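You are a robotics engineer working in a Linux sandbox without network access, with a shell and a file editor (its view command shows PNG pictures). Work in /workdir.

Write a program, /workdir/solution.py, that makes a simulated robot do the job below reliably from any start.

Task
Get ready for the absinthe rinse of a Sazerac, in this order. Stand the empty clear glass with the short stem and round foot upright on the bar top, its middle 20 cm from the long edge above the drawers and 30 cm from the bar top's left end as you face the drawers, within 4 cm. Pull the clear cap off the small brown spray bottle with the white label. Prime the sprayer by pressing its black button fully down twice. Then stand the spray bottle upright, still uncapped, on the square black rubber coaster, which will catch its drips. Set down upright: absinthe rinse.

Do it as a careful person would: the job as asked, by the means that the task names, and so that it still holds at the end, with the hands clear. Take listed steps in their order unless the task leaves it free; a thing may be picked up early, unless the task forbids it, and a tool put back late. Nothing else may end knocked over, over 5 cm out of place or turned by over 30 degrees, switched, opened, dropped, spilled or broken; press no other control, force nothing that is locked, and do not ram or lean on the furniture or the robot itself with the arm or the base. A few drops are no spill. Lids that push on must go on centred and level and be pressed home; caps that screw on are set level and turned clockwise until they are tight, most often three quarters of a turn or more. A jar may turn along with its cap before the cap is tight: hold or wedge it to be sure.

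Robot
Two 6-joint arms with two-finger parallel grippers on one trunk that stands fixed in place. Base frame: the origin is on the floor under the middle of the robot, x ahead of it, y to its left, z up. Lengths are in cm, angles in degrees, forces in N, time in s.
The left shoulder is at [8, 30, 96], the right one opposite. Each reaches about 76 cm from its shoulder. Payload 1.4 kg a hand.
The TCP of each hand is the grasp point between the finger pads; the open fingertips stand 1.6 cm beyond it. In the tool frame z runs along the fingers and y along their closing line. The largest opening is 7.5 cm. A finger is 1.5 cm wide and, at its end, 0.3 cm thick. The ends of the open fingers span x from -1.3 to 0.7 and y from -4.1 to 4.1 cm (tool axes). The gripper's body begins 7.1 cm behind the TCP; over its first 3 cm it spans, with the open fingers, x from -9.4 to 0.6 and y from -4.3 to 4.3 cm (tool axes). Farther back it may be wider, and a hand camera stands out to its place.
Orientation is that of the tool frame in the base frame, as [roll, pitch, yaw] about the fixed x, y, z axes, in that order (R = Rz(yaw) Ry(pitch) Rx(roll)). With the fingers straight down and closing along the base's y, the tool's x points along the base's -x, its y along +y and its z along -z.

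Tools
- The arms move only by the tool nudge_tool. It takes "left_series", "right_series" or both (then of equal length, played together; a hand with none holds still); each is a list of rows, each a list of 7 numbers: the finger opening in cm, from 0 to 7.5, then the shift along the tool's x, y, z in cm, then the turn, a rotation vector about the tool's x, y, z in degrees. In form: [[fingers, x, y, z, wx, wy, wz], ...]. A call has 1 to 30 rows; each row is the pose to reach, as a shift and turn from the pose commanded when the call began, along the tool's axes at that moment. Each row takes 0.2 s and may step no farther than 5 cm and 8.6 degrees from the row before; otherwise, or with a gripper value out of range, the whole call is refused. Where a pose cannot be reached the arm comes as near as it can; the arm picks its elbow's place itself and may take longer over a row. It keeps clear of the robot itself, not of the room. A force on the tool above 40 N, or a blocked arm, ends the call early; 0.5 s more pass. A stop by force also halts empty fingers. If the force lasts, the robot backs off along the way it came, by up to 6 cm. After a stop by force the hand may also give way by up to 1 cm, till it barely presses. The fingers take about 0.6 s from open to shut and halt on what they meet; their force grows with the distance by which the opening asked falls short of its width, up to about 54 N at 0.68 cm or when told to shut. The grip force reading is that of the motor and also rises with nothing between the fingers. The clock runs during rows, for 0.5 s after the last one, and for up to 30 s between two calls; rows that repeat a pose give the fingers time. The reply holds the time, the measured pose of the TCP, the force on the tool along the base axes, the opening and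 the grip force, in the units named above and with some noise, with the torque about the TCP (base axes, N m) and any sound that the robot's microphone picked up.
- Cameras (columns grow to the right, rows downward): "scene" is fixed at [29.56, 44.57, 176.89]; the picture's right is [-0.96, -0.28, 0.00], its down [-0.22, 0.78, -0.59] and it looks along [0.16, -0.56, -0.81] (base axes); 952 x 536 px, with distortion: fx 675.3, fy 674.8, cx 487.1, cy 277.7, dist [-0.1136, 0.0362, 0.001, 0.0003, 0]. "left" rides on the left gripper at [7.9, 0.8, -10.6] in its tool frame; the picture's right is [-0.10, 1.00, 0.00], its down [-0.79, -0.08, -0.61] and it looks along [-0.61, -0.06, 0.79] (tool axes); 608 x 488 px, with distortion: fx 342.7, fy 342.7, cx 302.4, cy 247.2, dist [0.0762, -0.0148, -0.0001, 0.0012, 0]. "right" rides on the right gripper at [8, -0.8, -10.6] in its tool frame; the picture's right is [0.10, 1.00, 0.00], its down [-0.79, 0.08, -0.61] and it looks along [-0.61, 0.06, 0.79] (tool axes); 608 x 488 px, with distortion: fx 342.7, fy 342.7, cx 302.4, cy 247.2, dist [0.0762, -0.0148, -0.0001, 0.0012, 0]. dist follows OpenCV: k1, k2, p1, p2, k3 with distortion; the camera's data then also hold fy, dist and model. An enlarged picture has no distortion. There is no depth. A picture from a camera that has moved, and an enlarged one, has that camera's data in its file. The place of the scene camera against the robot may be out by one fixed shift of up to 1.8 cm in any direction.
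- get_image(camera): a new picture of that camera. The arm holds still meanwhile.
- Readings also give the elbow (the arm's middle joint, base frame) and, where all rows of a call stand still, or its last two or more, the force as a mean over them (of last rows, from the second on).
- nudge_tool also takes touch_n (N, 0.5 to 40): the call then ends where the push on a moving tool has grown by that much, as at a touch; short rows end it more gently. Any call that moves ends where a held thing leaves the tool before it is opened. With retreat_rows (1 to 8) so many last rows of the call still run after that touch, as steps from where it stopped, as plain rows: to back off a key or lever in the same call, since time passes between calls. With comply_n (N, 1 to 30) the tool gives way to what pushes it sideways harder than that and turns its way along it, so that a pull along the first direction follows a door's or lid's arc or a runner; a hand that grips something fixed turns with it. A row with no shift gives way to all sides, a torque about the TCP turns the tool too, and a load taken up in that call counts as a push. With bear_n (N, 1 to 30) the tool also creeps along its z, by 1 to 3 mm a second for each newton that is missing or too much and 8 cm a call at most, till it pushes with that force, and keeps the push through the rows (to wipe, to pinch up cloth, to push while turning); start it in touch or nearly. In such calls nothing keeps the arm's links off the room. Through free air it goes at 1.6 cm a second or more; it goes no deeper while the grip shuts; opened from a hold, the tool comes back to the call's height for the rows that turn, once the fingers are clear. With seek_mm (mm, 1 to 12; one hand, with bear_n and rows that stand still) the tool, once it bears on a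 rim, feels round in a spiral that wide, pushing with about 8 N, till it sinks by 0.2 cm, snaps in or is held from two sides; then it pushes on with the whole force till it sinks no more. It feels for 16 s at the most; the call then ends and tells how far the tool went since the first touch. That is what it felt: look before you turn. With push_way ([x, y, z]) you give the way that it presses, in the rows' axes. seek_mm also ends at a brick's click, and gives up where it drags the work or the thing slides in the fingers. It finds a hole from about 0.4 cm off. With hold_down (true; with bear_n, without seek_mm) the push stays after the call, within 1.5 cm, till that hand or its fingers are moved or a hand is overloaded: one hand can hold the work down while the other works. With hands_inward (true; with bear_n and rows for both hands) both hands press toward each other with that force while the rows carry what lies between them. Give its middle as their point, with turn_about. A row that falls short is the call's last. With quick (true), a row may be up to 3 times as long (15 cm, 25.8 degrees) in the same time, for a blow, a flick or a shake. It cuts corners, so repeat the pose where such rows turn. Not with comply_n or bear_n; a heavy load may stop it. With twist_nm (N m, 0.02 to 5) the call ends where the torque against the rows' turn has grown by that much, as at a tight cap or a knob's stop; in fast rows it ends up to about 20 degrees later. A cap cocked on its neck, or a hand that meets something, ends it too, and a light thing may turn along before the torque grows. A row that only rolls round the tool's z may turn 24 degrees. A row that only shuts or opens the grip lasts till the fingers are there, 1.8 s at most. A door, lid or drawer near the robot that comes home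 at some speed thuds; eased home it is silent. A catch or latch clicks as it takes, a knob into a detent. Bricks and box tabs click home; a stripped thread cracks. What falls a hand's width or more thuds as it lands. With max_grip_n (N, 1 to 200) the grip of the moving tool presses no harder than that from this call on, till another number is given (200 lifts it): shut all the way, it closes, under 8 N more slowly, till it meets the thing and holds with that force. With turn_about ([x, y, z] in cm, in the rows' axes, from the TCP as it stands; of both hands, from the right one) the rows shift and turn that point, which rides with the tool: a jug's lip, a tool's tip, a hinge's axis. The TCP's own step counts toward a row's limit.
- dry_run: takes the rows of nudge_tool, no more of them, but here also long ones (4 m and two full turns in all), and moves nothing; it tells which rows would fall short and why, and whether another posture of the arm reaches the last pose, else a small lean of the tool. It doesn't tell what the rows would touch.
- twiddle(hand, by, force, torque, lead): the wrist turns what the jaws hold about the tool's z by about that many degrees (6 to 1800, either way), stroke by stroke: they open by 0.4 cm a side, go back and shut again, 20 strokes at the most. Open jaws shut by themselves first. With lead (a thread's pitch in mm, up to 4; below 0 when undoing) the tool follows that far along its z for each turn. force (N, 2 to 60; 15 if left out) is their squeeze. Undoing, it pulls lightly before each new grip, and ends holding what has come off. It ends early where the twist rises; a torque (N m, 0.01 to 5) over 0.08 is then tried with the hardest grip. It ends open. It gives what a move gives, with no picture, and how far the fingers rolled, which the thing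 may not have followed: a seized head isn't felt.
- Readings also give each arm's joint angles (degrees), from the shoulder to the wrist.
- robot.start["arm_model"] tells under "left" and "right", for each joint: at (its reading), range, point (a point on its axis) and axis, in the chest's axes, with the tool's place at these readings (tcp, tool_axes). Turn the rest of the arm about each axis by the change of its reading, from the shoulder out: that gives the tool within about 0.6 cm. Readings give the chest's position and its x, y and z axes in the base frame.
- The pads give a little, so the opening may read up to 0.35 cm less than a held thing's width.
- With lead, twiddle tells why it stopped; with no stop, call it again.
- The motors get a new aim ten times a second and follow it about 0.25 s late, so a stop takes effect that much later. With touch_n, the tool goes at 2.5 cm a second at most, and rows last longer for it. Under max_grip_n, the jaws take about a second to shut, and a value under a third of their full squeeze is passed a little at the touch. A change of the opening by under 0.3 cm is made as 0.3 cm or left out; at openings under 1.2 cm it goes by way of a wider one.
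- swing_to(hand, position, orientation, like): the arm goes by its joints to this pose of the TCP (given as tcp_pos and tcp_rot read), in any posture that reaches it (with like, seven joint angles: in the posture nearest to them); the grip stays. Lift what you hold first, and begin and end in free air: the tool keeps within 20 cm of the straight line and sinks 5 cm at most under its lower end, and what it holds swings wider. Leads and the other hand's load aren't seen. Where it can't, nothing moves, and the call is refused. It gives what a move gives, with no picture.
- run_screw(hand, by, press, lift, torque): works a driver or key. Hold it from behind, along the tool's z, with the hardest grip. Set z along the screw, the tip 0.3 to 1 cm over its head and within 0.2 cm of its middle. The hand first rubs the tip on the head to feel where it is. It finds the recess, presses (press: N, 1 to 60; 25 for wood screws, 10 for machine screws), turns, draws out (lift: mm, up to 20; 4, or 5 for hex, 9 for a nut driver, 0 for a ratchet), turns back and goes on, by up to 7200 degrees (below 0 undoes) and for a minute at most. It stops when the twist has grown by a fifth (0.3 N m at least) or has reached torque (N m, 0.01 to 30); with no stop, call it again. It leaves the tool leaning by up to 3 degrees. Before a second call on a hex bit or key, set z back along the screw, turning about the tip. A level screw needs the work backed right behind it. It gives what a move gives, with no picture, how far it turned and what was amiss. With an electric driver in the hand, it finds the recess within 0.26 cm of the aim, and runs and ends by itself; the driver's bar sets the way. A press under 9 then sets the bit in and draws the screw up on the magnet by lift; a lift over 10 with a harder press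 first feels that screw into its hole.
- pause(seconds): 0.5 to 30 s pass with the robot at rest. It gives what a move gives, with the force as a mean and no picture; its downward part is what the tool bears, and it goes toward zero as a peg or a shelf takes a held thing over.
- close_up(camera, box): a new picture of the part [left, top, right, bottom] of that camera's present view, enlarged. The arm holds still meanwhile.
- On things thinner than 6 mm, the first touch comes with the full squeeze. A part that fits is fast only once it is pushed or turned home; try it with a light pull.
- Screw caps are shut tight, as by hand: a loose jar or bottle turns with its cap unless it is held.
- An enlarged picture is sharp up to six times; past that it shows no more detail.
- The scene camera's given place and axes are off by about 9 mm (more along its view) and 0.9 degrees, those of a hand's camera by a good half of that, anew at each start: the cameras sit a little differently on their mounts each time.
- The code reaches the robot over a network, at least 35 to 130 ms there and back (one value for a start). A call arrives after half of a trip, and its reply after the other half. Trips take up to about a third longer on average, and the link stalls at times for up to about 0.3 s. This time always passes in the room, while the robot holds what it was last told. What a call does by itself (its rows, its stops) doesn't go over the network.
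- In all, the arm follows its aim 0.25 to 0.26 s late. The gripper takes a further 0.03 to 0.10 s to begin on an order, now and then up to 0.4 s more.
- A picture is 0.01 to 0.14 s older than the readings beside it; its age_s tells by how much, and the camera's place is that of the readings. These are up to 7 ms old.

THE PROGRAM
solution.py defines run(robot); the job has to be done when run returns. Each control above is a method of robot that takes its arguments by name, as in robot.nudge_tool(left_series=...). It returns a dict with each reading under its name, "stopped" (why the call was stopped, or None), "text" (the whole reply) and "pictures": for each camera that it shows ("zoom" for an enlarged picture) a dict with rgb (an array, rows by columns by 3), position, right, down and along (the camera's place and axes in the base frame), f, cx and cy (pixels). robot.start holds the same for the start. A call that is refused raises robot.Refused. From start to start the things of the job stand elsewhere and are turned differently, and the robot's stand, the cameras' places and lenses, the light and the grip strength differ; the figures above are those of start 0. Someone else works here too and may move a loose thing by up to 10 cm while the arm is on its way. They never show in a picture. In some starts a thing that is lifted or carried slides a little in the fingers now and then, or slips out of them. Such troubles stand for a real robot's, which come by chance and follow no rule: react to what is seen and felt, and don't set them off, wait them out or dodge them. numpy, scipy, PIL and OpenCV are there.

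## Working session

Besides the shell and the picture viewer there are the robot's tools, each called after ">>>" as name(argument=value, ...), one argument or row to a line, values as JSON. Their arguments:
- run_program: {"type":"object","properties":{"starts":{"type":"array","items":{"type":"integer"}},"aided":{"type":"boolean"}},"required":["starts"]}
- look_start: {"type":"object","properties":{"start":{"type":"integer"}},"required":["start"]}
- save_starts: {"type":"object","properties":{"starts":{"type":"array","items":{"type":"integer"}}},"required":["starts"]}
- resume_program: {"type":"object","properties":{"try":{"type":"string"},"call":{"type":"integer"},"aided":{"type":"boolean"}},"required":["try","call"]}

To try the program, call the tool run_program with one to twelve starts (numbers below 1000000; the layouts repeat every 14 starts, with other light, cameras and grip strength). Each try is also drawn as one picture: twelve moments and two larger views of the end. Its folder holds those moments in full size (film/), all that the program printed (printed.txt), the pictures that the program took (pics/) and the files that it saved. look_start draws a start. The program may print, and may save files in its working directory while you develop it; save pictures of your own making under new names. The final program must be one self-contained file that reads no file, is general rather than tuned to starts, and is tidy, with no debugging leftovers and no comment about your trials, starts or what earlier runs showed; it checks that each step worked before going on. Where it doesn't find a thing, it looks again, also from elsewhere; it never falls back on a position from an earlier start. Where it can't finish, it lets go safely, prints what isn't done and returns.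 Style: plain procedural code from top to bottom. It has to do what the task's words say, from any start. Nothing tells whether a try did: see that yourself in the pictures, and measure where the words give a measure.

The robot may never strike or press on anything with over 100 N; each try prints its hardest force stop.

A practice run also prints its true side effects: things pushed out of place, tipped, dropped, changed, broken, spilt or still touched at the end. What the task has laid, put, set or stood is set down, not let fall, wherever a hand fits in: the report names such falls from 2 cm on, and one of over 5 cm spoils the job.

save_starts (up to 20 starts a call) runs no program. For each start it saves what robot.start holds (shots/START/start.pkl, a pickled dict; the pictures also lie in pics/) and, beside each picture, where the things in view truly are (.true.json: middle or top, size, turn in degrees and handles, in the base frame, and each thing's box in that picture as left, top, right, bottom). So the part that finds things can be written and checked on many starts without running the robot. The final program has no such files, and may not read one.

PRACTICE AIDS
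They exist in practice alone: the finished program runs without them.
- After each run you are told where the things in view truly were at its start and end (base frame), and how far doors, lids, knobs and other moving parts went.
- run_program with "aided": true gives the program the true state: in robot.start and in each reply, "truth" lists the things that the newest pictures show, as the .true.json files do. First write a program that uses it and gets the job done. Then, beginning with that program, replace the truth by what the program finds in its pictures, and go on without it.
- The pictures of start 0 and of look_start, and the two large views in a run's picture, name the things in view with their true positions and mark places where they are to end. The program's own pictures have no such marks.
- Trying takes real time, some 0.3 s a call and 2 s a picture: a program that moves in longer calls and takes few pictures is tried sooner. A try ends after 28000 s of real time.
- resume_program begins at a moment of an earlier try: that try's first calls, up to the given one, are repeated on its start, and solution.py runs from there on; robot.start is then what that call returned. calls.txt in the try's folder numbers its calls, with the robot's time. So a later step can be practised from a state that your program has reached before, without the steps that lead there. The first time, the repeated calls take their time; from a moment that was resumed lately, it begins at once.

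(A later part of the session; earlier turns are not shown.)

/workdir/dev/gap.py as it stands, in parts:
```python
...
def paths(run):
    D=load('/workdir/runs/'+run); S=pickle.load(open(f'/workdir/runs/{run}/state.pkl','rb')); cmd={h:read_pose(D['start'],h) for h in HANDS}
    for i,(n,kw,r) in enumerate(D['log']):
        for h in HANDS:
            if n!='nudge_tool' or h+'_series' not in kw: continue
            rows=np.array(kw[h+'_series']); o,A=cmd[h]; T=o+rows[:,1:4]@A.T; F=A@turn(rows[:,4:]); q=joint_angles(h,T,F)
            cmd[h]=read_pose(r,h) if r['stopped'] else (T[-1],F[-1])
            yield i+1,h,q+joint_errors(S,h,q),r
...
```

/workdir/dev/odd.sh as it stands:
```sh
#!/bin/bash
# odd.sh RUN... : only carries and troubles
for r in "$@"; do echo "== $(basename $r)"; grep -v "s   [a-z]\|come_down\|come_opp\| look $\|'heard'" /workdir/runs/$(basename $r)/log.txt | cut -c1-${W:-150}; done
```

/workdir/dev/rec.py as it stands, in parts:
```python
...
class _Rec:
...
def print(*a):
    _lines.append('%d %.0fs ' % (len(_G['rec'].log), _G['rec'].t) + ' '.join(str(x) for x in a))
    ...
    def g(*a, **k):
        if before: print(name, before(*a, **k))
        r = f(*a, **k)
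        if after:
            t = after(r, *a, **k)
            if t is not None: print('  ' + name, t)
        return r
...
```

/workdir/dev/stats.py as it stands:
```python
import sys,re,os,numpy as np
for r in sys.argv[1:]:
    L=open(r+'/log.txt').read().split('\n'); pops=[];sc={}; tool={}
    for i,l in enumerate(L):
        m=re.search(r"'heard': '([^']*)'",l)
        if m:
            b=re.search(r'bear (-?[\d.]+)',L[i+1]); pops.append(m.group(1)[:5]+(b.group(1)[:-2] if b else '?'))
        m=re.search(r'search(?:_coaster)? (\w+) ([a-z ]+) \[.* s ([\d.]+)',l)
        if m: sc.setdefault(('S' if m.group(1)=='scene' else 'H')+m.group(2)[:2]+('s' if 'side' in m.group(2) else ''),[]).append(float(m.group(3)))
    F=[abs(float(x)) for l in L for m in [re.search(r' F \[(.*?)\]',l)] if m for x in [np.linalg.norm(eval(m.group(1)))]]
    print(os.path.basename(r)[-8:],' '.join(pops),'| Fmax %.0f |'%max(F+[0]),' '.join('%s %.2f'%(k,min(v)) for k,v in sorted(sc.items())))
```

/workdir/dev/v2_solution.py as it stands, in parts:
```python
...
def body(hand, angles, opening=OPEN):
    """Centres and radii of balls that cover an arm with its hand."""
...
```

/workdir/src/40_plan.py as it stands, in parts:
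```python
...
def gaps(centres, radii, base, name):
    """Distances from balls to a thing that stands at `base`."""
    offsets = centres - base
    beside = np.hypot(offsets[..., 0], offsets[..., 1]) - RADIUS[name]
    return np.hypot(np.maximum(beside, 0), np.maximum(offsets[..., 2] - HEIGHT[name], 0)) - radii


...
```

```bash
cd /workdir; cat src/20_camera.py src/30_find.py
```

```text
# ---------------------------------------------------------------- pictures

def as_view(picture):
    """A picture without distortion, with its lens matrix and its camera's stated place and axes."""
    lens = np.array([[picture['f'], 0, picture['cx']], [0, picture.get('fy', picture['f']), picture['cy']], [0, 0, 1]])
    rgb = np.ascontiguousarray(picture['rgb'])
    if 'dist' in picture:
        maps = cv2.initUndistortRectifyMap(lens, np.asarray(picture['dist'], float), None, lens,
                                           rgb.shape[1::-1], cv2.CV_32FC1)
        rgb = cv2.remap(rgb, *maps, cv2.INTER_CUBIC, borderMode=cv2.BORDER_REPLICATE)
    axes = Rotation.from_matrix(np.stack([picture['right'], picture['down'], picture['along']], 1)).as_matrix()
    return {'rgb': rgb, 'lens': lens, 'axes': axes, 'place': np.array(picture['position'], float)}


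def project(view, points):
    seen = (points - view['place']) @ (view['lens'] @ view['axes'].T).T
    return seen[..., :2] / np.maximum(seen[..., 2:], 1e-3)


def on_bar(view, pixels):
    """Where the rays through these pixels meet the plane of the bar top."""
    rays = (pixels - view['lens'][:2, 2]) / np.diag(view['lens'])[:2] @ view['axes'][:, :2].T + view['axes'][:, 2]
    return view['place'] + rays * (BAR_Z - view['place'][2]) / np.minimum(rays[..., 2:], -1e-3)


def bar_to_pixels(view):
    return view['lens'] @ view['axes'].T @ np.column_stack([np.eye(3)[:, :2], BAR_Z * UP - view['place']])


def sample(image, pixels, outside=0.0):
    pixels = np.clip(pixels, -1e4, 1e4).astype(np.float32)
    flat = pixels.reshape(-1, pixels.shape[-2], 2)
    parts = [cv2.remap(image, flat[k:k + 30000], None, cv2.INTER_LINEAR, borderValue=(outside,) * 4)
             for k in range(0, len(flat), 30000)]
    return np.concatenate(parts).reshape(pixels.shape[:-1] + image.shape[2:])


def blur(image, sigma):
    return cv2.GaussianBlur(image, (0, 0), sigma)


def edge_field(rgb, sigma, floor=0.02):
    """Edge direction at each pixel as a doubled angle, its length near 1 on the crest of any clear edge."""
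    level = blur(np.log(rgb.astype(np.float32) + 20), sigma)
    gx, gy = (cv2.Sobel(level, cv2.CV_32F, *order, scale=sigma / 8) for order in ((1, 0), (0, 1)))
    tensor = blur(np.stack([(gx * gx - gy * gy).mean(2), (2 * gx * gy).mean(2), (gx * gx + gy * gy).mean(2)], 2),
                  0.7 * sigma)
    crest = cv2.dilate(tensor[..., 2], np.ones((2 * int(1.5 * sigma + 1) + 1,) * 2, np.uint8))
    return tensor[..., :2] / (crest[..., None] + floor ** 2)


def edge_support(view, field, points, tangents):
    """For each point of an outline: 1 where an edge runs along it, -1 across it, 0 without one."""
    pixels = project(view, points)
    along = project(view, points + 0.05 * tangents) - pixels
    dx, dy = along[..., 0], along[..., 1]
    found = sample(field, pixels)
    return (found[..., 0] * (dy * dy - dx * dx) - found[..., 1] * 2 * dx * dy) / (dx * dx + dy * dy + 1e-9)


def grid(centre, halves, steps):
    spans = [middle + step * np.arange(-round(half / step), round(half / step) + 1)
             for middle, half, step in zip(centre, halves, steps)]
    return np.stack(np.meshgrid(*spans, indexing='ij'), -1).reshape(-1, len(spans))


def enlarged(state, box):
    return as_view(ask(state, 'close_up', camera='scene', box=box)['pictures']['zoom'])


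def scene_mosaic(state):
    """The scene camera's whole view at twice its sharpness, from four enlarged pictures."""
    height, width = state['robot'].start['pictures']['scene']['rgb'].shape[:2]
    wide, high = int(0.525 * width), int(0.525 * height)
    tiles = [enlarged(state, [left, top, left + wide, top + high])
             for left in (0, width - wide) for top in (0, height - high)]
    f = max(tile['lens'][0, 0] for tile in tiles)
    corners = np.vstack([(np.array([(0, 0), tile['rgb'].shape[1::-1]]) - tile['lens'][:2, 2]) * f / tile['lens'][0, 0]
                         for tile in tiles])
    lens = np.array([[f, 0, -corners[:, 0].min()], [0, f, -corners[:, 1].min()], [0, 0, 1]])
    rgb = np.zeros((int(np.ptp(corners[:, 1])), int(np.ptp(corners[:, 0])), 3), np.uint8)
    for border in (cv2.BORDER_REPLICATE, cv2.BORDER_TRANSPARENT):
        for tile in tiles:
            cv2.warpAffine(tile['rgb'], (lens @ np.linalg.inv(tile['lens']))[:2], rgb.shape[1::-1], rgb,
                           cv2.INTER_LINEAR, border)
    state['scene_stated'] = tiles[0]['place'], tiles[0]['axes']
    return corrected_scene(state, {'rgb': rgb, 'lens': lens})


def corrected_scene(state, view):
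    """The scene camera's view placed by the calibration: its own error, and the trunk's turn."""
    error, (place, axes) = state['scene_error'], state['scene_stated']
    trunk = turn(error[6] * UP)
    return dict(view, axes=trunk @ turn(error[:3]) @ axes, place=trunk @ (place + error[3:6]))


def scene_view(state, places, margin):
    """A new picture from the scene camera, enlarged to these places with `margin` cm around them."""
    whole = corrected_scene(state, as_view(state['robot'].start['pictures']['scene']))
    corners = np.array(places)[:, None] + grid((0, 0, 6), (margin, margin, 6), (margin, margin, 6))
    pixels, size = project(whole, corners.reshape(-1, 3)), np.array(whole['rgb'].shape[1::-1])
    half = min((np.ptp(pixels, axis=0) / size).max(), 1) * size / 2
    middle = np.clip((pixels.min(0) + pixels.max(0)) / 2, half, size - half)
    return corrected_scene(state, enlarged(state, [int(side) for side in (*middle - half, *middle + half)]))


def hand_view(state, hand):
    """A new picture from a hand, placed by the calibration as it stands."""
    view = as_view(ask(state, 'get_image', camera=hand)['pictures'][hand])
    tcp, axes = read_pose(state['reply'], hand)
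    if hand not in state['mount']:
        state['mount'][hand] = (view['place'] - tcp) @ axes, axes.T @ view['axes']
    return placed(state, dict(view, hand=hand, angles=joint_angles(hand, tcp, axes)))


def placed(state, view, play=0.0):
    hand = view['hand']
    tcp, axes, _ = arm_frames(hand, view['angles'] + joint_errors(state, hand, view['angles']) + play)
    place, mount_axes = state['mount'][hand]
    twist = turn(state['mount_error'][hand])
    return dict(view, tcp=tcp, tool=axes, axes=axes @ twist @ mount_axes,
                place=tcp + axes @ (FINGERTIPS + twist @ (place - FINGERTIPS)))


# ---------------------------------------------------------------- calibration

FINGERTIPS = np.array([0.6, 0.0, 1.6])
FINGER_EDGES = np.array([[[0.6, 0.0, 1.6], [-0.88, 0.0, 1.6]], [[-0.88, 0.0, 1.6], [-4.3, 0.0, -3.58]],
                         [[0.7, 0.13, 1.6], [0.7, 0.63, -1.24]], [[0.7, 0.63, -1.24], [0.7, 1.58, -3.5]]])


def fit_mount(state, hand, views):
    """Finds where the camera sits on its hand from the outline of the open fingers."""
    share = np.linspace(0.1, 0.9, 10)[:, None, None]
    spans = FINGER_EDGES[:, 1] - FINGER_EDGES[:, 0]
    points = (FINGER_EDGES[:, 0] + share * spans).reshape(-1, 3) + [0, OPEN / 2 + 0.06, 0]
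    tangents = np.tile(spans / np.linalg.norm(spans, axis=1, keepdims=True), (len(share), 1))
    points, tangents = (np.vstack([part, part * [1, -1, 1]]) for part in (points, tangents))
    place, axes = state['mount'][hand]
    view = {'lens': views[0]['lens'], 'place': place, 'axes': axes}
    shift = np.zeros(3)
    for sigma, floor, halves, steps in ((2.0, 0.02, (1.5, 1.5, 2.4), (0.1, 0.1, 0.2)),
                                        (0.8, 0.08, (0.16, 0.16, 0.4), (0.02, 0.02, 0.04))):
        field = np.mean([edge_field(each['rgb'], sigma, floor) for each in views], 0)
        shifts = shift + grid(np.zeros(3), halves, steps) @ axes.T
        shift = shifts[edge_support(view, field, points - shifts[:, None], tangents).mean(1).argmax()]
    state['mount'][hand] = place + shift, axes


def speckle(grey, fine, coarse):
    detail = blur(grey, fine) - blur(grey, coarse)
    return detail / np.sqrt(blur(detail * detail, 2 * coarse) + 1e-4)


def log_grey(rgb):
    return np.log(cv2.cvtColor(rgb, cv2.COLOR_RGB2GRAY).astype(np.float32) + 15)


def match_patches(scene, view, radius, fine, half_w, half_h):
    """Pairs of pixels (hand picture, scene picture) that show the same patch of the stone."""
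    grey = log_grey(view['rgb'])
    height, width = grey.shape
    to_scene = bar_to_pixels(scene) @ np.linalg.inv(bar_to_pixels(view))
    size = (width + 2 * radius, height + 2 * radius)
    stretched = to_scene @ np.array([[1, 0, -radius], [0, 1 / 3, -radius - 1 / 3], [0, 0, 1]])
    expected = cv2.warpPerspective(log_grey(scene['rgb']), stretched, (size[0], 3 * size[1]),
                                   flags=cv2.INTER_LINEAR | cv2.WARP_INVERSE_MAP, borderMode=cv2.BORDER_REPLICATE)
    expected = speckle(cv2.resize(expected, size, interpolation=cv2.INTER_AREA), fine, 5 * fine)
    seen = speckle(grey, fine, 5 * fine)
    centres = np.mgrid[half_w + 12:width - half_w - 12:26, half_h + 10:height - half_h:22].reshape(2, -1).T
    pairs = []
    for u, v in centres[np.linalg.norm(on_bar(view, centres) - view['place'], axis=1) < 65]:
        scores = cv2.matchTemplate(expected[v - half_h:v + half_h + 2 * radius, u - half_w:u + half_w + 2 * radius],
                                   seen[v - half_h:v + half_h, u - half_w:u + half_w], cv2.TM_CCOEFF_NORMED)
        _, best, _, (i, j) = cv2.minMaxLoc(scores)
        if best > 0.35 and 0 < i < 2 * radius and 0 < j < 2 * radius:
            di, dj = ((a - c) / (2 * (a - 2 * b + c) - 1e-9) for a, b, c in (scores[j, i - 1:i + 2], scores[j - 1:j + 2, i]))
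            there = to_scene @ [u + i + di - radius, v + j + dj - radius, 1]
            pairs.append([u, v, *there[:2] / there[2]])
    return np.array(pairs).reshape(-1, 4)


def match_stone(scene, view):
    """Matches the bar top's speckle between a hand picture and the scene, coarse to fine."""
    for radius, fine, half_w, half_h, tolerance in ((80, 2.0, 32, 22, 6.0), (20, 1.5, 24, 16, 3.0),
                                                    (6, 1.2, 24, 16, 1.5)):
        pairs = match_patches(scene, view, radius, fine, half_w, half_h)
        if len(pairs) < 15:
            return None
        points = on_bar(scene, pairs[:, 2:])
        agree = cv2.findHomography(points[:, :2], pairs[:, :2], cv2.RANSAC, tolerance, maxIters=4000)[1].ravel() > 0
        if agree.sum() < 15:
            return None
        pairs, points = pairs[agree], points[agree]

        def shifted(change, view=view):
            return dict(view, axes=turn(change[:3]) @ view['axes'], place=view['place'] + change[3:])

        view = shifted(least_squares(lambda change: np.append(project(shifted(change), points) - pairs[:, :2],
                                                              0.2 * change), np.zeros(6), loss='soft_l1').x)
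    return pairs[np.linspace(0, len(pairs) - 1, min(len(pairs), 60)).astype(int)] if len(pairs) >= 30 else None


def calibrate(state):
    """Fits the scene camera's place and the arms' joint offsets to all matched hand pictures."""
    views = state['matched']
    shared = [0.6] * 3 + [1.5] * 3 + [2.5] + [0.06, 0.15, 0.5] + ([2.0] * 6 + [0.35] * 3) * 2
    count, spread = len(shared), np.array(shared + [0.25, 0.1, 0.1, 0.15, 0.2, 0.25] * len(views))

    def adopt(values):
        state['scene_error'], state['sag'] = values[:7], values[7:10]
        for hand, own in zip(HANDS, values[10:count].reshape(2, 9)):
            state['offsets'][hand], state['mount_error'][hand] = own[:6], own[6:]
        state['scene'] = corrected_scene(state, state['scene'])

    def misfit(values):
        adopt(values)
        plays = values[count:].reshape(-1, 6)
        return np.concatenate([(project(placed(state, view, play), on_bar(state['scene'], view['pairs'][:, 2:]))
                                - view['pairs'][:, :2]).ravel() for view, play in zip(views, plays)])

    values = np.zeros(len(spread))
    owner = np.repeat(np.arange(len(views)), [2 * len(view['pairs']) for view in views])
    for _ in range(5):
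        errors = misfit(values)
        slopes = np.zeros((len(errors), len(values)))
        for k in range(count + 6):
            nudged = values.copy()
            nudged[k if k < count else slice(k, None, 6)] += 0.01
            slopes[np.arange(len(errors)), k if k < count else k + 6 * owner] = (misfit(nudged) - errors) / 0.01
        weights = 1 / np.hypot(1, errors / (3 * np.median(np.abs(errors)) + 0.3))
        values = values - np.linalg.solve(slopes.T @ (slopes * weights[:, None]) + np.diag(spread ** -2),
                                          slopes.T @ (errors * weights) + values / spread ** 2)
    return np.median(np.abs(misfit(values)))


# ---------------------------------------------------------------- finding things

def wall(*profile):
    """Points up both sides of a round thing's outline: radius, height, slope, and 1 or -1 for the side."""
    rows = []
    for (r0, z0), (r1, z1) in zip(profile, profile[1:]):
        count = max(1, round(np.hypot(r1 - r0, z1 - z0) / 0.55))
        rows += [(r0 + share * (r1 - r0), z0 + share * (z1 - z0), (r1 - r0) / (z1 - z0), side)
                 for share in (np.arange(count) + 0.5) / count for side in (1, -1)]
    return rows


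def ring(radius, height, half_arc, count):
    """Points on a level circle: radius, height, angle from the viewer's side, and 0."""
    return [(radius, height, half_arc * (2 * (k + 0.5) / count - 1), 0) for k in range(count)]


def flanks(radius, heights):
    return [(radius, height, angle, 0) for height in heights for angle in (-90, 90)]


# A shape: points on its edges, and contrasts as (channel, weight, points with more of it, points with less).
# A contrast with a weight below zero speaks against the thing: the empty glass holds no drink.
BROWN, LIGHT = 0, 1
SHAPES = {
    'glass': {
        'edges': wall((3.08, 5.2), (3.75, 11.2)) + ring(3.72, 11.48, 180, 32) + ring(3.38, 0.2, 110, 12)
        + ring(2.75, 5.1, 70, 6),
        'contrasts': [(LIGHT, 0.15, flanks(2.4, (6, 7.5, 9, 10.5)), flanks(4.6, (6, 7.5, 9, 10.5))),
                      (BROWN, -0.3, flanks(1.5, (3, 5, 7)), flanks(5.5, (3, 5, 7)))]},
    'glass from the side': {
        'edges': wall((3.3, 0.2), (2.4, 0.8), (1.35, 1.4)) + wall((1.2, 1.7), (1.2, 2.65))
        + wall((1.55, 2.85), (2.35, 3.45), (2.8, 4.2), (3.05, 5.1), (3.75, 11.2)) + ring(3.72, 11.5, 180, 24)
        + ring(3.3, 0.0, 80, 8) + ring(1.2, 2.7, 70, 4),
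        'contrasts': [(LIGHT, 0.25, flanks(2.6, (5.7, 5.9)), flanks(2.6, (4.7,)) + flanks(2.0, (3.6,)))]},
    'bottle': {
        'edges': wall((1.92, 0.5), (1.93, 6.9), (1.72, 7.4), (1.15, 8.0)) + wall((1.14, 8.5), (1.14, 9.95))
        + ring(1.96, 3.15, 80, 8) + ring(1.96, 5.38, 80, 8) + ring(1.12, 8.4, 70, 5) + ring(1.08, 10.05, 70, 5)
        + ring(1.82, 0.02, 60, 4),
        'contrasts': [(BROWN, 0.15, flanks(1.1, (1.2, 2.2, 6.3, 7.0)), flanks(2.8, (1.2, 2.2, 6.3, 7.0))),
                      (BROWN, 0.1, ring(1.9, 7.0, 50, 3), ring(1.1, 9.2, 50, 3)),
                      (LIGHT, 0.3, ring(2.0, 3.6, 85, 6) + ring(2.0, 4.95, 85, 6),
                       ring(1.9, 2.5, 85, 6) + ring(1.9, 6.0, 85, 6))]},
    'sprayer': {
        'edges': wall((1.9, 6.3), (1.9, 6.9), (1.7, 7.4), (1.15, 8.0)) + wall((1.14, 8.5), (1.14, 9.95))
        + wall((0.74, 10.15), (0.74, 10.45)) + wall((0.66, 10.95), (0.66, 11.35), (0.66, 11.75))
        + ring(1.12, 8.4, 70, 5) + ring(1.08, 10.05, 70, 5) + ring(0.62, 11.8, 70, 4) + ring(0.66, 10.85, 60, 3),
        'contrasts': [(BROWN, 0.25, flanks(1.3, (6.3, 7.0)), flanks(2.4, (6.3, 7.0))),
                      (BROWN, 0.1, ring(1.9, 7.0, 50, 3), ring(1.1, 9.2, 50, 3))]}}


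def outline(view, rows, bases):
    """Points and tangents of a round thing as the view would see it, standing at each of `bases`."""
    radius, height, slope, side = np.array(rows).T
    to_camera = (view['place'] - bases)[:, None]
    grazing = (radius - slope * (height - to_camera[..., 2])) / np.hypot(to_camera[..., 0], to_camera[..., 1])
    angle = np.where(side == 0, slope, side * np.degrees(np.arccos(np.clip(grazing, -1, 1))))
    out = heading(bearing(to_camera) + angle)
    tangents = np.where((side == 0)[:, None], out[..., [1, 0, 2]] * [-1, 1, 0], slope[:, None] * out + UP)
    return bases[:, None] + radius[:, None] * out + height[:, None] * UP, tangents


def fields(view, blur_cm, near):
    """Edge and colour fields of a view, smoothed over about `blur_cm` for things at `near`."""
    sigma = np.clip(blur_cm * view['lens'][0, 0] / np.linalg.norm(near - view['place']), 0.7, 5.0)
    level = np.log(blur(view['rgb'].astype(np.float32), sigma + 0.5) + 10)
    return edge_field(view['rgb'], sigma), np.stack([level[..., 0] - level[..., 2], level.mean(2)], 2)


def likeness(view, field, name, bases):
    """How well the picture fits the thing standing at each of `bases`."""
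    edges, colours = field
    score = edge_support(view, edges, *outline(view, SHAPES[name]['edges'], bases)).mean(1)
    for channel, weight, *probes in SHAPES[name]['contrasts']:
        more, less = (sample(colours, project(view, outline(view, rows, bases)[0]), np.nan)[..., channel]
                      for rows in probes)
        contrast = np.clip(np.nan_to_num(more - less) / 0.3, -1, 1).mean(1)
        score += weight * (contrast if weight > 0 else np.maximum(contrast, 0))
    return score


def search(view, name, centre, halves, yaw=0.0):
    """The best place for a round thing within `halves` (along `yaw`, across, up) of `centre`, and how well it fits."""
    best = np.asarray(centre, float)
    for step, blur_cm in ((0.4, 0.22), (0.12, 0.08), (0.03, 0.04)):
        bases = best + grid(np.zeros(3), halves, [step] * 3) @ turn(yaw * UP).T
        scores = likeness(view, fields(view, blur_cm, best), name, bases)
        best, halves = bases[scores.argmax()], np.minimum(halves, 2 * step)
    return best, scores.max()


def search_coaster(view, centre, halves, things):
    """Finds the coaster by its thin light ring on an otherwise plain face, where `things` do not hide it."""
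    spans = [middle + np.arange(-half - 4.5, half + 4.5, 0.1) for middle, half in zip(centre[:2], halves)]
    points = np.stack(np.meshgrid(*spans, [BAR_Z + COASTER_HEIGHT], indexing='ij'), -1)[:, :, 0]
    grey = sample(blur(log_grey(view['rgb']), 0.6), project(view, points), np.nan)
    detail = np.nan_to_num(np.clip(blur(grey, 1.0) - blur(grey, 3.0), -0.04, 0.04))
    rays = (view['place'] - points) / (view['place'][2] - BAR_Z)
    for name in things.keys() & HEIGHT.keys():
        for height in np.arange(0, HEIGHT[name], 2.0):
            detail[np.linalg.norm((points + height * rays - things[name])[..., :2], axis=2) < RADIUS[name] + 0.5] = 0
    radius = np.hypot(*np.mgrid[-43:44, -43:44]).astype(np.float32) / 10
    disc, line = (radius < 4.2).astype(np.float32), np.exp(-((radius - 3.7) / 0.12) ** 2)
    line = (line - blur(line, 3.0)) * disc
    energy = cv2.filter2D(detail * detail, -1, disc) + 0.003 ** 2 * disc.sum()
    scores = (cv2.filter2D(detail, -1, line / np.linalg.norm(line)) / np.sqrt(energy))[45:-45, 45:-45]
    best = np.unravel_index(scores.argmax(), scores.shape)
    return points[45:-45, 45:-45][best] - COASTER_HEIGHT * UP, scores.max()


def off_stone(view, stone):
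    """For each pixel, from 0 to 1, how much browner or lighter it is than the stone at the points `stone`."""
    colours = fields(view, 0.0, stone[0])[1]
    usual = np.nanmedian(sample(colours, project(view, stone), np.nan), 0)
    return np.clip(((colours - usual) / [0.3, 1.0]).max(2) * 2 - 1, 0, 1)


def border_support(views, starts, along, outward, length):
    """How well the slab's border, as a line from each of `starts`, parts stone from other things."""
    total = np.zeros(len(starts))
    for view in views:
        side_seen = ((view['place'] - starts) * outward).sum(1) > 0
        line = (starts - SLAB * side_seen[:, None] * UP)[:, None] + np.arange(1, length, 1.5)[:, None] * along[:, None]
        for gap in (0.25, 1.0):
            outside, inside = (sample(view['off stone'], project(view, line + way * outward[:, None]), np.nan)
                               for way in (gap, -gap))
            total += np.nansum(outside * (1 - inside) - inside * (1 - outside), 1) / 2
    return 1.5 * total


def find_corner(views, stone):
    """The bar top's front left corner, the yaw of its left end, and how many cm of each border were seen."""
    views = [dict(view, **{'off stone': off_stone(view, stone)}) for view in views]
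    depth, yaw = grid((42, 0), (22, 9), (0.2, 0.3)).T
    starts = depth[:, None] * heading(yaw) + 50 * heading(yaw + 90) + BAR_Z * UP
    front = border_support(views, starts, heading(yaw - 90), -heading(yaw), 100)
    start, yaw = starts[front.argmax()], yaw[front.argmax()]
    starts = start + np.arange(-45, 50, 0.2)[:, None] * heading(yaw + 90)
    yaws = np.full(len(starts), yaw)
    end = border_support(views, starts, heading(yaws), heading(yaws + 90), 45)
    return starts[end.argmax()], yaw, min(front.max(), end.max())
```

```bash
cd /workdir; sed -n 1,200p runs/014_start62/log.txt | cut -c1-200 | sed -n 20,125p; ls runs/014_start62 runs/014_start62/film; cat runs/014_start62/*.txt | grep -i -E "tip|moved|slip|push" | head
```

```text
42 63s   go_in l err [ 0.02 -0.    0.1 ] at [ 58.6   1.5  99.5 -28.5  67. ] F [-5.3, 1.8, -0.9] w 6.4
43 65s   set_grip 0 l err [0.12 0.08 0.16] at [ 58.7   1.6  99.6 -28.6  67.1] F [-2.7, 0.3, -0.5] w 3.74
44 66s   bear -1.0 l err [0.1  0.04 0.19] at [ 58.7   1.6  99.6 -28.6  67. ] F [1.2, -0.8, -0.1] w 3.74
45 68s   move l err [-0.03 -0.03 -0.54] at [ 58.5   1.5 101.3 -28.8  66.5] F [-0.2, -0.6, -4.5] w 3.74
46 68s   search scene glass [73.5 -9.1 93. ] d [0. 0. 0.] s 0.51
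46 68s   search_coaster scene coaster [ 57.5 -11.2  93. ] d [0. 0. 0.] s 0.26
47 68s   search left bottle [58.8  1.2 94.9] d [-0.09 -0.05 -0.12] s 1.01 tool [ 5.75 -0.1   2.88]
47 68s   foot_height 1.84
48 71s   move l err [ 0.03  0.15 -0.55] at [ 52.4  -4.4 101.3 -36.2  66.3] F [4.2, -3.0, -1.2] w 3.74
49 71s   search scene glass [73.5 -9.1 93. ] d [-0.03  0.03  0.  ] s 0.50
49 71s   search_coaster scene coaster [ 57.5 -11.2  93. ] d [0. 0. 0.] s 0.62
50 71s   search left bottle [52.6 -4.6 94.9] d [-0.12  0.02 -0.15] s 1.01 tool [ 5.79 -0.04  2.86]
50 71s   foot_height 1.80
51 74s   move l err [-0.04  0.11 -0.17] at [ 51.2 -12.4 101.7 -42.6  66.9] F [-5.7, 5.2, -2.9] w 3.74
52 74s   search scene glass [73.5 -9.1 93. ] d [ 0.03 -0.03  0.  ] s 0.51
52 74s   search_coaster scene coaster [ 57.5 -11.2  93. ] d [0. 0. 0.] s 0.64
53 74s   search left bottle [ 51.4 -12.6  95.3] d [-0.1   0.01 -0.15] s 1.01 tool [ 5.81 -0.04  2.83]
53 74s   foot_height 2.19
54 78s   move l err [ 0.09  0.18 -0.06] at [ 50.9 -20.3 101.8 -48.   66.8] F [-11.8, 11.5, -5.2] w 3.74
55 78s   search left bottle [ 51.  -20.5  95.4] d [-0.16  0.04 -0.15] s 1.00 tool [ 5.83 -0.06  2.78]
55 78s   foot_height 2.30
56 80s   move l err [0.09 0.25 0.01] at [ 51.  -20.   99.9 -47.6  66.4] F [3.8, -3.5, -0.1] w 3.74
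57 82s   bear 2.5 l err [ 0.16  0.18 -0.23] at [ 51.1 -20.1  99.6 -47.6  66.8] F [-1.0, 0.2, 1.8] w 3.74
59 84s   set_grip 6.4 l err [ 0.06 -0.01  0.11] at [ 51.1 -20.1  99.7 -47.7  67.2] F [2.6, -1.6, 1.7] w 6.44
60 87s   move l err [ 0.03 -0.01 -0.41] at [ 47.4 -16.   99.9 -47.8  66.7] F [4.2, -3.5, 0.1] w 6.44
62 94s look 
63 94s   search scene glass [73.5 -9.1 93. ] d [0. 0. 0.] s 0.52
63 94s   search scene bottle [ 50.9 -20.1  93. ] d [-0.5   0.28  0.  ] s 0.86
63 94s   search_coaster scene coaster [ 57.5 -11.2  93. ] d [0. 0. 0.] s 0.72
63 94s carry glass right t70 [73.52 -9.13] y7 -> [68.3   2.42] y27
63 94s come_down right glass t70 y7
66 104s   search scene glass [73.5 -9.2 93. ] d [-0.   -0.03  0.  ] s 0.51
66 104s   search scene bottle [ 50.9 -20.1  93. ] d [0. 0. 0.] s 0.83
66 104s   search_coaster scene coaster [ 57.5 -11.2  93. ] d [0. 0. 0.] s 0.73
68 106s   search scene glass [ 77.3 -13.6  93. ] d [ 3.75 -4.41  0.  ] s 0.57
68 106s   search scene bottle [ 50.9 -20.1  93. ] d [0. 0. 0.] s 0.82
68 106s   search_coaster scene coaster [ 57.5 -11.2  93. ] d [0. 0. 0.] s 0.74
68 106s Beginning the step anew: something has been moved.
70 113s look 
71 113s   search scene glass [ 78.5 -15.2  93. ] d [ 1.23 -1.64  0.  ] s 0.56
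71 113s   search scene bottle [ 50.9 -20.1  93. ] d [0. 0. 0.] s 0.86
71 113s   search_coaster scene coaster [ 57.5 -11.2  93. ] d [0. 0. 0.] s 0.73
71 113s carry glass right t80 [ 78.49 -15.21] y1 -> [68.53  6.42] y30
71 113s come_down right glass t80 y1
74 122s   search scene glass [ 78.5 -15.2  93. ] d [0. 0. 0.] s 0.54
74 122s   search scene bottle [ 50.9 -20.1  93. ] d [0. 0. 0.] s 0.87
74 122s   search_coaster scene coaster [ 57.5 -11.2  93. ] d [0. 0. 0.] s 0.73
76 125s   search scene glass [ 78.5 -15.2  93. ] d [0. 0. 0.] s 0.54
76 125s   search scene bottle [ 52.1 -20.   93. ] d [1.24 0.12 0.  ] s 0.48
76 125s   search_coaster scene coaster [ 57.5 -11.2  93. ] d [0. 0. 0.] s 0.72
77 125s   search right glass from the side [ 83.9 -16.9  94.7] d [ 5.44 -1.73  1.74] s 0.07 tool [17.96 -1.55 18.  ]
79 128s   search right glass from the side [ 77.9 -15.1  93.1] d [-0.62  0.07  0.06] s 0.65 tool [ 9.31 -0.09  9.1 ]
80 131s   move r err [-0.11  0.05  0.26] at [ 73.8 -15.2 102.4   1.6  80.5] F [-8.0, -2.5, -1.7] w 7.49
83 133s   search right glass from the side [ 78.2 -15.5  93.3] d [ 0.37 -0.39  0.28] s 0.62 tool [ 8.04 -0.47  5.78]
84 136s   move r err [-0.02 -0.29  0.53] at [ 77.  -15.8 103.    0.8  80.5] F [-10.8, -3.8, -1.7] w 7.49
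88 139s   go_in r err [-0.02 -0.01 -0.39] at [ 77.  -15.6 102.1   1.5  79.5] F [0.8, 0.7, -2.3] w 7.49
89 141s   set_grip 0 r err [ 0.03 -0.04 -0.13] at [ 77.1 -15.6 102.3   1.2  80. ] F [3.0, 0.0, -0.7] w 6.61
90 142s   bear -2.0 r err [-0.03  0.01  0.24] at [ 77.  -15.5 102.7   1.3  80.2] F [12.2, 2.5, 0.1] w 6.61
91 144s   move r err [ 0.   -0.29  0.37] at [ 77.  -15.9 105.3   1.4  80.2] F [-15.7, -5.4, -6.4] w 6.61
92 144s   search scene bottle [45.6 -9.4 93. ] d [-6.52 10.58  0.  ] s 0.28
92 144s   search_coaster scene coaster [ 57.5 -11.2  93. ] d [0. 0. 0.] s 0.71
93 144s   search right glass from the side [ 79.6 -15.8  96.9] d [1.32 0.   0.73] s 0.61 tool [ 7.82 -0.07  3.91]
93 144s   foot_height 3.60
94 147s   move r err [ 0.06 -0.04 -0.91] at [ 73.9  -8.2 104.    7.4  79. ] F [10.5, 4.5, -1.0] w 6.61
95 147s   search scene bottle [45.4 -9.3 93. ] d [-6.68 10.71  0.  ] s 0.27
95 147s   search_coaster scene coaster [ 57.5 -11.2  93. ] d [0. 0. 0.] s 0.49
96 147s   search right glass from the side [76.5 -7.9 95.5] d [1.37 0.18 0.53] s 0.58 tool [ 7.92 -0.02  4.17]
96 147s   foot_height 2.13
97 150s   move r err [ 0.07 -0.05 -0.92] at [ 69.6  -0.1 104.   15.7  79.2] F [4.1, 2.2, -3.0] w 6.61
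98 150s   search scene bottle [45.4 -9.2 93. ] d [-6.68 10.76  0.  ] s 0.27
98 150s   search_coaster scene coaster [ 57.5 -11.1  93. ] d [0.  0.1 0. ] s 0.22
99 150s   search right glass from the side [71.8  0.6 95.5] d [1.12 0.35 0.59] s 0.53 tool [7.91 0.08 3.93]
99 150s   foot_height 2.18
100 153s   move r err [-0.09 -0.06  0.15] at [ 67.4   5.8 105.1  30.1  79.9] F [-9.6, -7.0, -4.8] w 6.61
101 153s   search right glass from the side [69.5  7.  96.7] d [1.07 0.66 0.74] s 0.57 tool [7.8  0.05 3.88]
101 153s   foot_height 3.39
102 156s   move r err [-0.03  0.18 -0.05] at [ 67.4   5.9 101.9  30.   79.9] F [3.9, 2.2, 0.3] w 6.61
103 158s   bear 2.5 r err [-0.08  0.31 -0.34] at [ 67.3   6.1 101.7  30.1  80. ] F [4.4, 3.8, 2.6] w 6.61
105 160s   set_grip 7.5 r err [-0.02  0.01  0.16] at [ 67.3   6.1 101.8  30.1  80.3] F [1.4, 0.2, 1.2] w 7.49
106 164s   move r err [-0.07  0.09 -0.54] at [ 61.2   2.6 101.9  30.2  79.7] F [5.7, 4.0, -0.3] w 7.49
108 171s look 
109 171s   search scene glass [69.9  7.3 93. ] d [1.52 0.65 0.  ] s 0.51
109 171s   search scene bottle [45.6 -9.5 93. ] d [-6.5  10.46  0.  ] s 0.28
109 171s   search_coaster scene coaster [ 57.5 -11.2  93. ] d [0. 0. 0.] s 0.72
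112 178s   search left bottle [44.7 -8.5 93. ] d [-7.38 11.52  0.  ] s 0.32
115 183s   search right bottle [ 48.2 -21.   93. ] d [-3.9  -0.97  0.  ] s 0.35
119 183s   search scene bottle [ 52.4 -18.2  93. ] d [-19.19  -6.27   0.  ] s 0.38
129 199s   search left bottle [92.9 26.8 93. ] d [21.32 38.77  0.  ] s 0.18
129 199s   search left bottle [ 92.  -27.1  93. ] d [ 20.33 -15.2    0.  ] s 0.35
129 199s   search left bottle [ 92.1 -49.5  93. ] d [ 20.5  -37.51   0.  ] s 0.33
129 199s   search left bottle [94.2 -8.  93. ] d [22.61  3.94  0.  ] s 0.33
139 216s   search right bottle [ 89.6 -56.5  93. ] d [ 17.98 -44.58   0.  ] s 0.28
139 216s   search right bottle [ 91.3 -53.8  93. ] d [ 19.62 -41.85   0.  ] s 0.34
139 216s   search right bottle [57.3 38.  93. ] d [-14.35  49.9    0.  ] s 0.29
139 216s   search right bottle [80.7 34.  93. ] d [ 9.07 45.97  0.  ] s 0.28
139 216s Giving up: the bottle is nowhere to be seen as it should stand.
139 216s Not done: stand the glass in its place; pull the cap off; press the button twice; stand the bottle on the coaster.
cpu 38
runs/014_start62:
calls.txt
film
film.png
log.pkl
log.txt
pics
printed.txt
solution.py
state.pkl

runs/014_start62/film:
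00_0s.png
01_20s.png
02_30s.png
03_55s.png
04_66s.png
05_83s.png
06_100s.png
07_122s.png
08_138s.png
09_166s.png
10_188s.png
11_216s.png
68 106s Beginning the step anew: something has been moved.
```

```bash
cd /workdir; cat dev/gap.py; python dev/gap.py 014_start62 72 80 50.9 -20.1; ls runs/014_start62/pics | sed -n 30,50p; cat dev/show.py
```

```text
"""gap.py RUN [c0 c1]: least gap per call between the commanded arm and the things as last seen"""
exec(open('/workdir/dev/off.py').read())
def paths(run):
    D=load('/workdir/runs/'+run); S=pickle.load(open(f'/workdir/runs/{run}/state.pkl','rb')); cmd={h:read_pose(D['start'],h) for h in HANDS}
    for i,(n,kw,r) in enumerate(D['log']):
        for h in HANDS:
            if n!='nudge_tool' or h+'_series' not in kw: continue
            rows=np.array(kw[h+'_series']); o,A=cmd[h]; T=o+rows[:,1:4]@A.T; F=A@turn(rows[:,4:]); q=joint_angles(h,T,F)
            cmd[h]=read_pose(r,h) if r['stopped'] else (T[-1],F[-1])
            yield i+1,h,q+joint_errors(S,h,q),r
if __name__=='__main__':
    run=sys.argv[1]; c0,c1=map(int,sys.argv[2:4]); P=np.array([*map(float,sys.argv[4:6]),93])
    for i,h,q,r in paths(run):
        if c0<=i<=c1:
            c,rad=body(h,q,r[h+'_grip_width']); print(i,h,len(q),'gap %.1f'%gaps(c,rad,P,'glass').min(),end=' | ')
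72 right 3 gap 26.3 | 73 right 19 gap 3.2 | 75 right 8 gap -1.7 | 78 right 8 gap -0.9 | 80 right 10 gap 1.5 | 030_right.png
033_zoom.json
033_zoom.png
034_zoom.json
034_zoom.png
035_zoom.json
035_zoom.png
036_zoom.json
036_zoom.png
040_zoom.json
040_zoom.png
043_zoom.json
043_zoom.png
044_left.json
044_left.png
046_left.json
046_left.png
050_left.json
050_left.png
056_zoom.json
056_zoom.png
"""show.py RUN:CALL ... hand sightings with their fitted outline"""
exec(open('/workdir/dev/off.py').read())
ims=[]; C={}
for a in sys.argv[1:]:
    run,call=a.split(':')
    if run not in C: C[run]=searches(run)
    s=min((s for s in C[run] if 'hand' in s['view'] and s['name']!='coaster'),key=lambda s:abs(s['call']-int(call)))
    v=s['view']; im=v['rgb'].copy(); b=s['result'][0]
    dots(im,project(v,outline(v,SHAPES[s['name']]['edges'],b[None])[0]),(255,0,0),r=1.3)
    im=(255*(im/255.)**.7).astype(np.uint8)[::-1,::-1,::-1].copy(); cv2.putText(im,'%s %d %.2f'%(run,s['call'],s['result'][1]),(5,22),0,.7,(0,255,255),2); ims.append(cv2.resize(im,None,fx=.7,fy=.7,interpolation=cv2.INTER_AREA))
cv2.imwrite('/workdir/pics/a.png',tile(ims,3))
```

```bash
cd /workdir; cat > dev/t30.py <<'E'
exec(open('/workdir/dev/gap.py').read().split("if __name__")[0])
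P=np.array([50.9,-20.1,93])
for i,h,q,r in paths('014_start62'):
    if 73<=i<=80:
        c,rad=body(h,q,r[h+'_grip_width']); g=gaps(c,rad,P,'bottle')
        print(i,[('%.1f/%d'%(x.min(),x.argmin())) for x in g]); print('    ',c[-1,g[-1].argmin()].round(1), r[h+'_contact_force'], q[-1].round(0))
E
python dev/t30.py; ls runs/014_start62/pics | grep png | tr '\n' ' '; cat runs/014_start62/calls.txt | sed -n 70,80p | cut -c1-150
```

```text
73 ['27.3/4', '26.3/4', '24.7/4', '23.1/4', '21.6/4', '20.0/3', '18.1/2', '16.0/1', '14.0/0', '12.1/0', '10.6/0', '9.6/0', '9.2/0', '9.4/1', '7.3/19', '4.8/19', '3.2/19', '2.7/19', '2.6/19']
     [ 49.  -17.9 109.7] [-4.3, -2.1, -2.0] [ 16.  19.  76.   5. -15.   3.]
75 ['2.2/19', '1.5/19', '0.4/19', '-0.4/19', '-0.3/19', '0.2/19', '0.6/19', '0.8/19']
     [ 53.8 -16.5 102.6] [-5.2, -1.9, 2.0] [ 16.  30.  76.  -6. -15.   3.]
78 ['1.0/19', '1.3/19', '1.8/19', '2.3/19', '2.8/19', '2.6/21', '1.8/21', '1.4/21']
     [ 51.3 -16.7 110.3] [-2.3, -0.4, 1.6] [ 16.  40.  76. -16. -15.   3.]
80 ['2.4/21', '2.7/21', '1.9/21', '1.7/21', '1.6/21', '1.6/21', '1.6/21', '1.5/22', '1.4/22', '1.3/22']
     [ 51.4 -17.7 110.4] [-8.0, -2.5, -1.7] [ 15.  49.  61. -10. -13.   3.]
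000_left.png 000_right.png 000_scene.png 004_zoom.png 005_zoom.png 006_zoom.png 007_zoom.png 010_left.png 013_left.png 015_left.png 017_left.png 022_right.png 025_right.png 028_right.png 030_right.png 033_zoom.png 034_zoom.png 035_zoom.png 036_zoom.png 040_zoom.png 043_zoom.png 044_left.png 046_left.png 050_left.png 056_zoom.png 057_left.png 060_zoom.png 061_left.png 063_zoom.png 064_left.png 067_left.png 077_zoom.png 081_zoom.png 084_zoom.png 088_zoom.png 092_zoom.png 094_zoom.png 095_right.png 097_right.png 102_right.png 112_zoom.png 113_right.png 116_zoom.png 117_right.png 119_zoom.png 120_right.png 122_right.png 132_zoom.png 134_left.png 138_right.png 140_zoom.png 141_zoom.png 142_zoom.png 143_zoom.png 147_left.png 149_left.png 151_left.png 153_left.png 158_right.png 160_right.png 163_right.png 165_right.png 70 112.8 s nudge_tool
71 112.9 s close_up
72 118.0 s nudge_tool
73 122.4 s nudge_tool
74 122.5 s close_up
75 125.2 s nudge_tool
76 125.3 s close_up
77 125.9 s get_image
78 128.4 s nudge_tool
79 128.5 s get_image
80 131.3 s nudge_tool
```

View /workdir/runs/014_start62/film/07_122s.png

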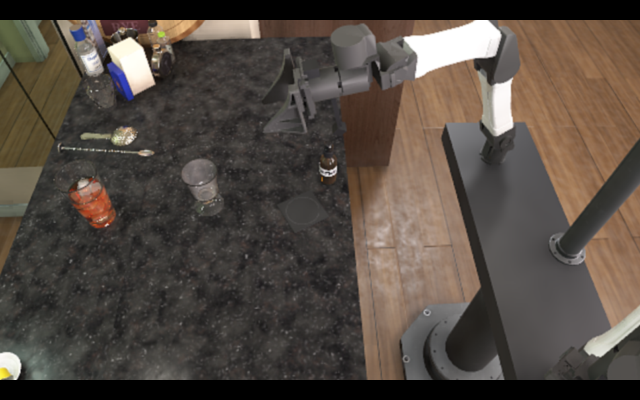

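```bash
cd /workdir; for r in runs/014_start*; do echo "== $r"; grep -E "search (left|right)" $r/log.txt | awk '{print}' | grep -E "tool \[ *[0-9.]+ +-?[0-9.]+ +(1[0-9]|2[0-9])" | cut -c1-140; done; dev/odd.sh runs/014_start56 runs/014_start58; python dev/stats.py runs/014*
```

```text
== runs/014_start56
36 55s   search right glass from the side [67.  -8.6 93.4] d [ 0.03 -0.08  0.37] s 0.56 tool [ 6.65 -0.37 16.5 ]
73 126s   search right glass from the side [60.5 -0.9 93.4] d [0.13 0.23 0.43] s 0.54 tool [ 6.36 -1.34 16.76]
100 174s   search left glass from the side [64.6  4.7 93.3] d [-0.36  0.1   0.28] s 0.51 tool [ 8.38  2.86 14.33]
130 223s   search right bottle [47.6  7.4 92.8] d [-0.22  0.67 -0.22] s 0.49 tool [10.4  -3.53 12.34]
143 247s   search left bottle [47.9  6.7 92.9] d [ 0.15  0.02 -0.07] s 0.86 tool [ 6.87  0.32 11.49]
172 297s   search left bottle [47.9  6.7 93. ] d [ 0.1  -0.03  0.02] s 0.85 tool [ 6.03 -0.07 12.1 ]
215 367s   search left bottle [48.2  6.8 93.3] d [ 0.31 -0.07  0.27] s 0.96 tool [ 5.18  0.46 16.99]
== runs/014_start57
36 55s   search left glass from the side [60.8  0.4 92.9] d [-0.26  0.12 -0.06] s 0.51 tool [ 6.97 -1.06 16.17]
78 115s   search right bottle [54.1 20.4 92.8] d [ 0.68  1.87 -0.25] s 0.56 tool [ 8.77 -1.68 15.81]
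109 163s   search right bottle [42.8 13.6 92.8] d [-0.27  0.87 -0.16] s 0.55 tool [ 9.86 -3.92 12.5 ]
127 190s   search left bottle [43.  12.5 92.7] d [-0.09 -0.32 -0.29] s 0.88 tool [ 6.65  0.04 11.78]
158 240s   search left bottle [43.1 12.4 92.7] d [-0.03 -0.42 -0.29] s 0.87 tool [ 5.85 -0.16 12.42]
200 308s   search right bottle [43.4 13.2 92.7] d [ 0.23  0.64 -0.28] s 0.68 tool [ 7.72  0.44 16.14]
== runs/014_start58
36 56s   search left glass from the side [73.7  6.1 93.2] d [-0.2  -0.06  0.21] s 0.48 tool [ 9.72 -0.02 15.48]
80 118s   search left bottle [61.5 23.3 92.8] d [-0.12 -0.01 -0.22] s 0.50 tool [10.5  -3.76 11.45]
120 174s   search left bottle [38.8 12.4 92.8] d [-0.14 -0.36 -0.25] s 0.58 tool [10.33  5.28 10.98]
131 197s   search right bottle [38.9 13.3 92.9] d [-0.09  0.63 -0.07] s 0.86 tool [ 6.24 -0.09 12.04]
163 249s   search right bottle [38.9 13.5 92.9] d [-0.12  0.78 -0.13] s 0.88 tool [ 5.33 -0.15 12.81]
211 325s   search right bottle [39.2 13.4 92.9] d [ 0.27  0.65 -0.06] s 0.79 tool [ 7.05 -0.11 16.42]
238 365s   search right bottle [43.1 12.2 92.9] d [ 0.51  0.77 -0.13] s 0.71 tool [ 7.11 -0.26 16.4 ]
== runs/014_start59
36 54s   search right bottle [ 52.1 -12.1  92.9] d [ 0.41  0.35 -0.12] s 0.98 tool [ 4.97  0.28 17.04]
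72 107s   search right glass from the side [ 54.7 -44.8  93. ] d [-0.62  0.09  0.03] s 0.57 tool [ 4.27 -0.07 17.45]
83 127s   search right glass from the side [ 61.7 -49.5  93. ] d [-0.29  0.1   0.  ] s 0.48 tool [ 6.38  0.04 16.68]
127 187s   search left bottle [42.3  7.3 92.8] d [ 0.2  -0.61 -0.19] s 0.49 tool [10.28  5.2  11.49]
139 211s   search right bottle [41.9  8.9 92.9] d [-0.19  0.93 -0.13] s 0.90 tool [ 5.94  0.2  12.36]
171 263s   search right bottle [41.9  8.9 92.9] d [-0.23  0.98 -0.09] s 0.90 tool [ 5.    0.12 13.01]
216 334s   search right bottle [42.4  8.6 93.2] d [0.33 0.65 0.18] s 1.03 tool [ 5.28  0.37 16.39]
== runs/014_start60
36 56s   search right glass from the side [ 51.4 -25.7  93.6] d [-0.04 -0.18  0.61] s 0.54 tool [ 5.53  5.37 15.92]
78 117s   search right bottle [ 68.5 -12.1  93. ] d [0.74 0.37 0.  ] s 0.80 tool [ 8.86  0.02 15.42]
111 169s   search right bottle [41.   2.9 92.8] d [-0.16  0.55 -0.16] s 0.63 tool [10.26 -4.22 11.9 ]
122 192s   search left bottle [41.2  2.3 93.2] d [ 0.06 -0.12  0.18] s 0.88 tool [ 6.14  0.33 11.36]
156 246s   search left bottle [41.2  2.1 93.2] d [ 0.03 -0.28  0.15] s 0.84 tool [ 5.19  0.21 12.08]
201 319s   search left bottle [41.4  2.1 93.6] d [ 0.4  -0.21  0.55] s 0.91 tool [ 7.35 -6.13 13.46]
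== runs/014_start61
36 56s   search left bottle [62.1 17.6 93. ] d [ 0.37 -0.05 -0.03] s 0.98 tool [ 7.28  0.04 15.75]
78 120s   search right glass from the side [67.5 -2.5 93.2] d [0.15 0.13 0.18] s 0.55 tool [ 7.66  1.98 15.91]
118 182s   search left bottle [ 37.7 -19.8  92.9] d [-0.26 -1.1  -0.06] s 0.54 tool [ 9.66  3.78 13.45]
134 208s   search right bottle [ 38.  -18.5  93. ] d [-0.06  0.14 -0.05] s 0.91 tool [ 6.89  0.38 11.67]
169 263s   search right bottle [ 38.  -18.1  93. ] d [-0.    0.56 -0.04] s 0.88 tool [ 5.62  0.36 12.39]
217 339s   search left bottle [ 38.1 -18.9  93.6] d [ 0.09 -0.75  0.58] s 0.92 tool [ 6.58 -0.23 15.73]
== runs/014_start62
36 55s   search left bottle [61.   0.3 92.4] d [ 2.69 -1.23 -0.62] s 0.65 tool [ 8.52  0.61 18.  ]
77 125s   search right glass from the side [ 83.9 -16.9  94.7] d [ 5.44 -1.73  1.74] s 0.07 tool [17.96 -1.55 18.  ]
== runs/014_start63
36 54s   search right glass from the side [ 66.  -11.2  92.9] d [-0.34 -0.   -0.09] s 0.51 tool [ 7.13 -1.07 16.22]
77 119s   search right bottle [53.5  0.7 92.5] d [ 0.24  1.79 -0.53] s 0.60 tool [10.06 -4.1  13.49]
93 144s   search left bottle [53.4 -1.4 92.8] d [ 0.13 -0.26 -0.19] s 0.73 tool [ 6.86 -0.08 12.09]
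121 191s   search left bottle [53.5 -1.4 92.8] d [ 0.18 -0.3  -0.16] s 0.74 tool [ 5.76  0.09 12.59]
166 260s   search left bottle [53.5 -1.2 93. ] d [ 0.2  -0.05 -0.01] s 0.67 tool [ 8.24 -2.4  14.83]
== 014_start56
30 36s carry glass right t65 [67.   -8.47] y19 -> [68.48  2.43] y27
59 94s carry glass left t65 [68.77  2.35] y-43 -> [57.83 21.4 ] y-9
64 107s Beginning the step anew: something has been moved.
67 113s carry glass right t65 [60.36 -1.1 ] y37 -> [64.5   4.47] y50
94 162s carry glass left t65 [64.93  4.57] y-63 -> [57.83 21.4 ] y-9
209 358s carry bottle left t67 [47.9   6.87] y-28 -> [43.67 -9.66] y-46
241 405s Done.
cpu 49
== 014_start58
30 36s carry glass left t70 [73.92  6.12] y-19 -> [51.9  32.22] y32
74 109s carry bottle left t67 [61.57 23.27] y53 -> [39.15 13.07] y32
205 315s carry bottle right t67 [38.95 12.71] y52 -> [50.89  4.8 ] y27
226 344s    !! {'stopped': 'stopped in row 9 (right hand): the held thing left the tool; the commanded pose is now the measured one'} 
226 344s Beginning the step anew: the right arm stopped: stopped in row 9 (right hand): the held thing left the tool; the commanded pose is now the me
232 356s carry bottle right t67 [42.55 11.45] y48 -> [50.89  4.8 ] y27
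259 398s Done.
cpu 37
_start56 pop-12 click14 click16 | Fmax 19 | Hbo 0.49 Hgls 0.51 Hsp 0.68 Sbo 0.21 Sco 0.35 Sgl 0.16
_start57 pop13 click14 click16 | Fmax 19 | Hbo 0.55 Hgls 0.51 Hsp 0.71 Sbo 0.24 Sco 0.32 Sgl 0.41
_start58 pop-10 click14 click14 | Fmax 21 | Hbo 0.50 Hgls 0.48 Hsp 0.60 Sbo 0.44 Sco 0.52 Sgl 0.32
_start59 pop-8 click14 click12 | Fmax 21 | Hbo 0.49 Hgls 0.44 Hsp 0.58 Sbo 0.25 Sco 0.30 Sgl 0.31
_start60 pop13 click16 click16 | Fmax 21 | Hbo 0.63 Hgls 0.54 Hsp 0.71 Sbo 0.35 Sco 0.16 Sgl 0.41
_start61 pop-8 click18 click16 | Fmax 19 | Hbo 0.54 Hgls 0.55 Hsp 0.64 Sbo 0.84 Sco 0.16 Sgl 0.48
_start62  | Fmax 18 | Hbo 0.18 Hgls 0.07 Sbo 0.27 Sco 0.22 Sgl 0.50
_start63 pop11 click12 click14 | Fmax 20 | Hbo 0.60 Hgls 0.51 Hsp 0.71 Sbo 0.86 Sco 0.21 Sgl 0.41
```

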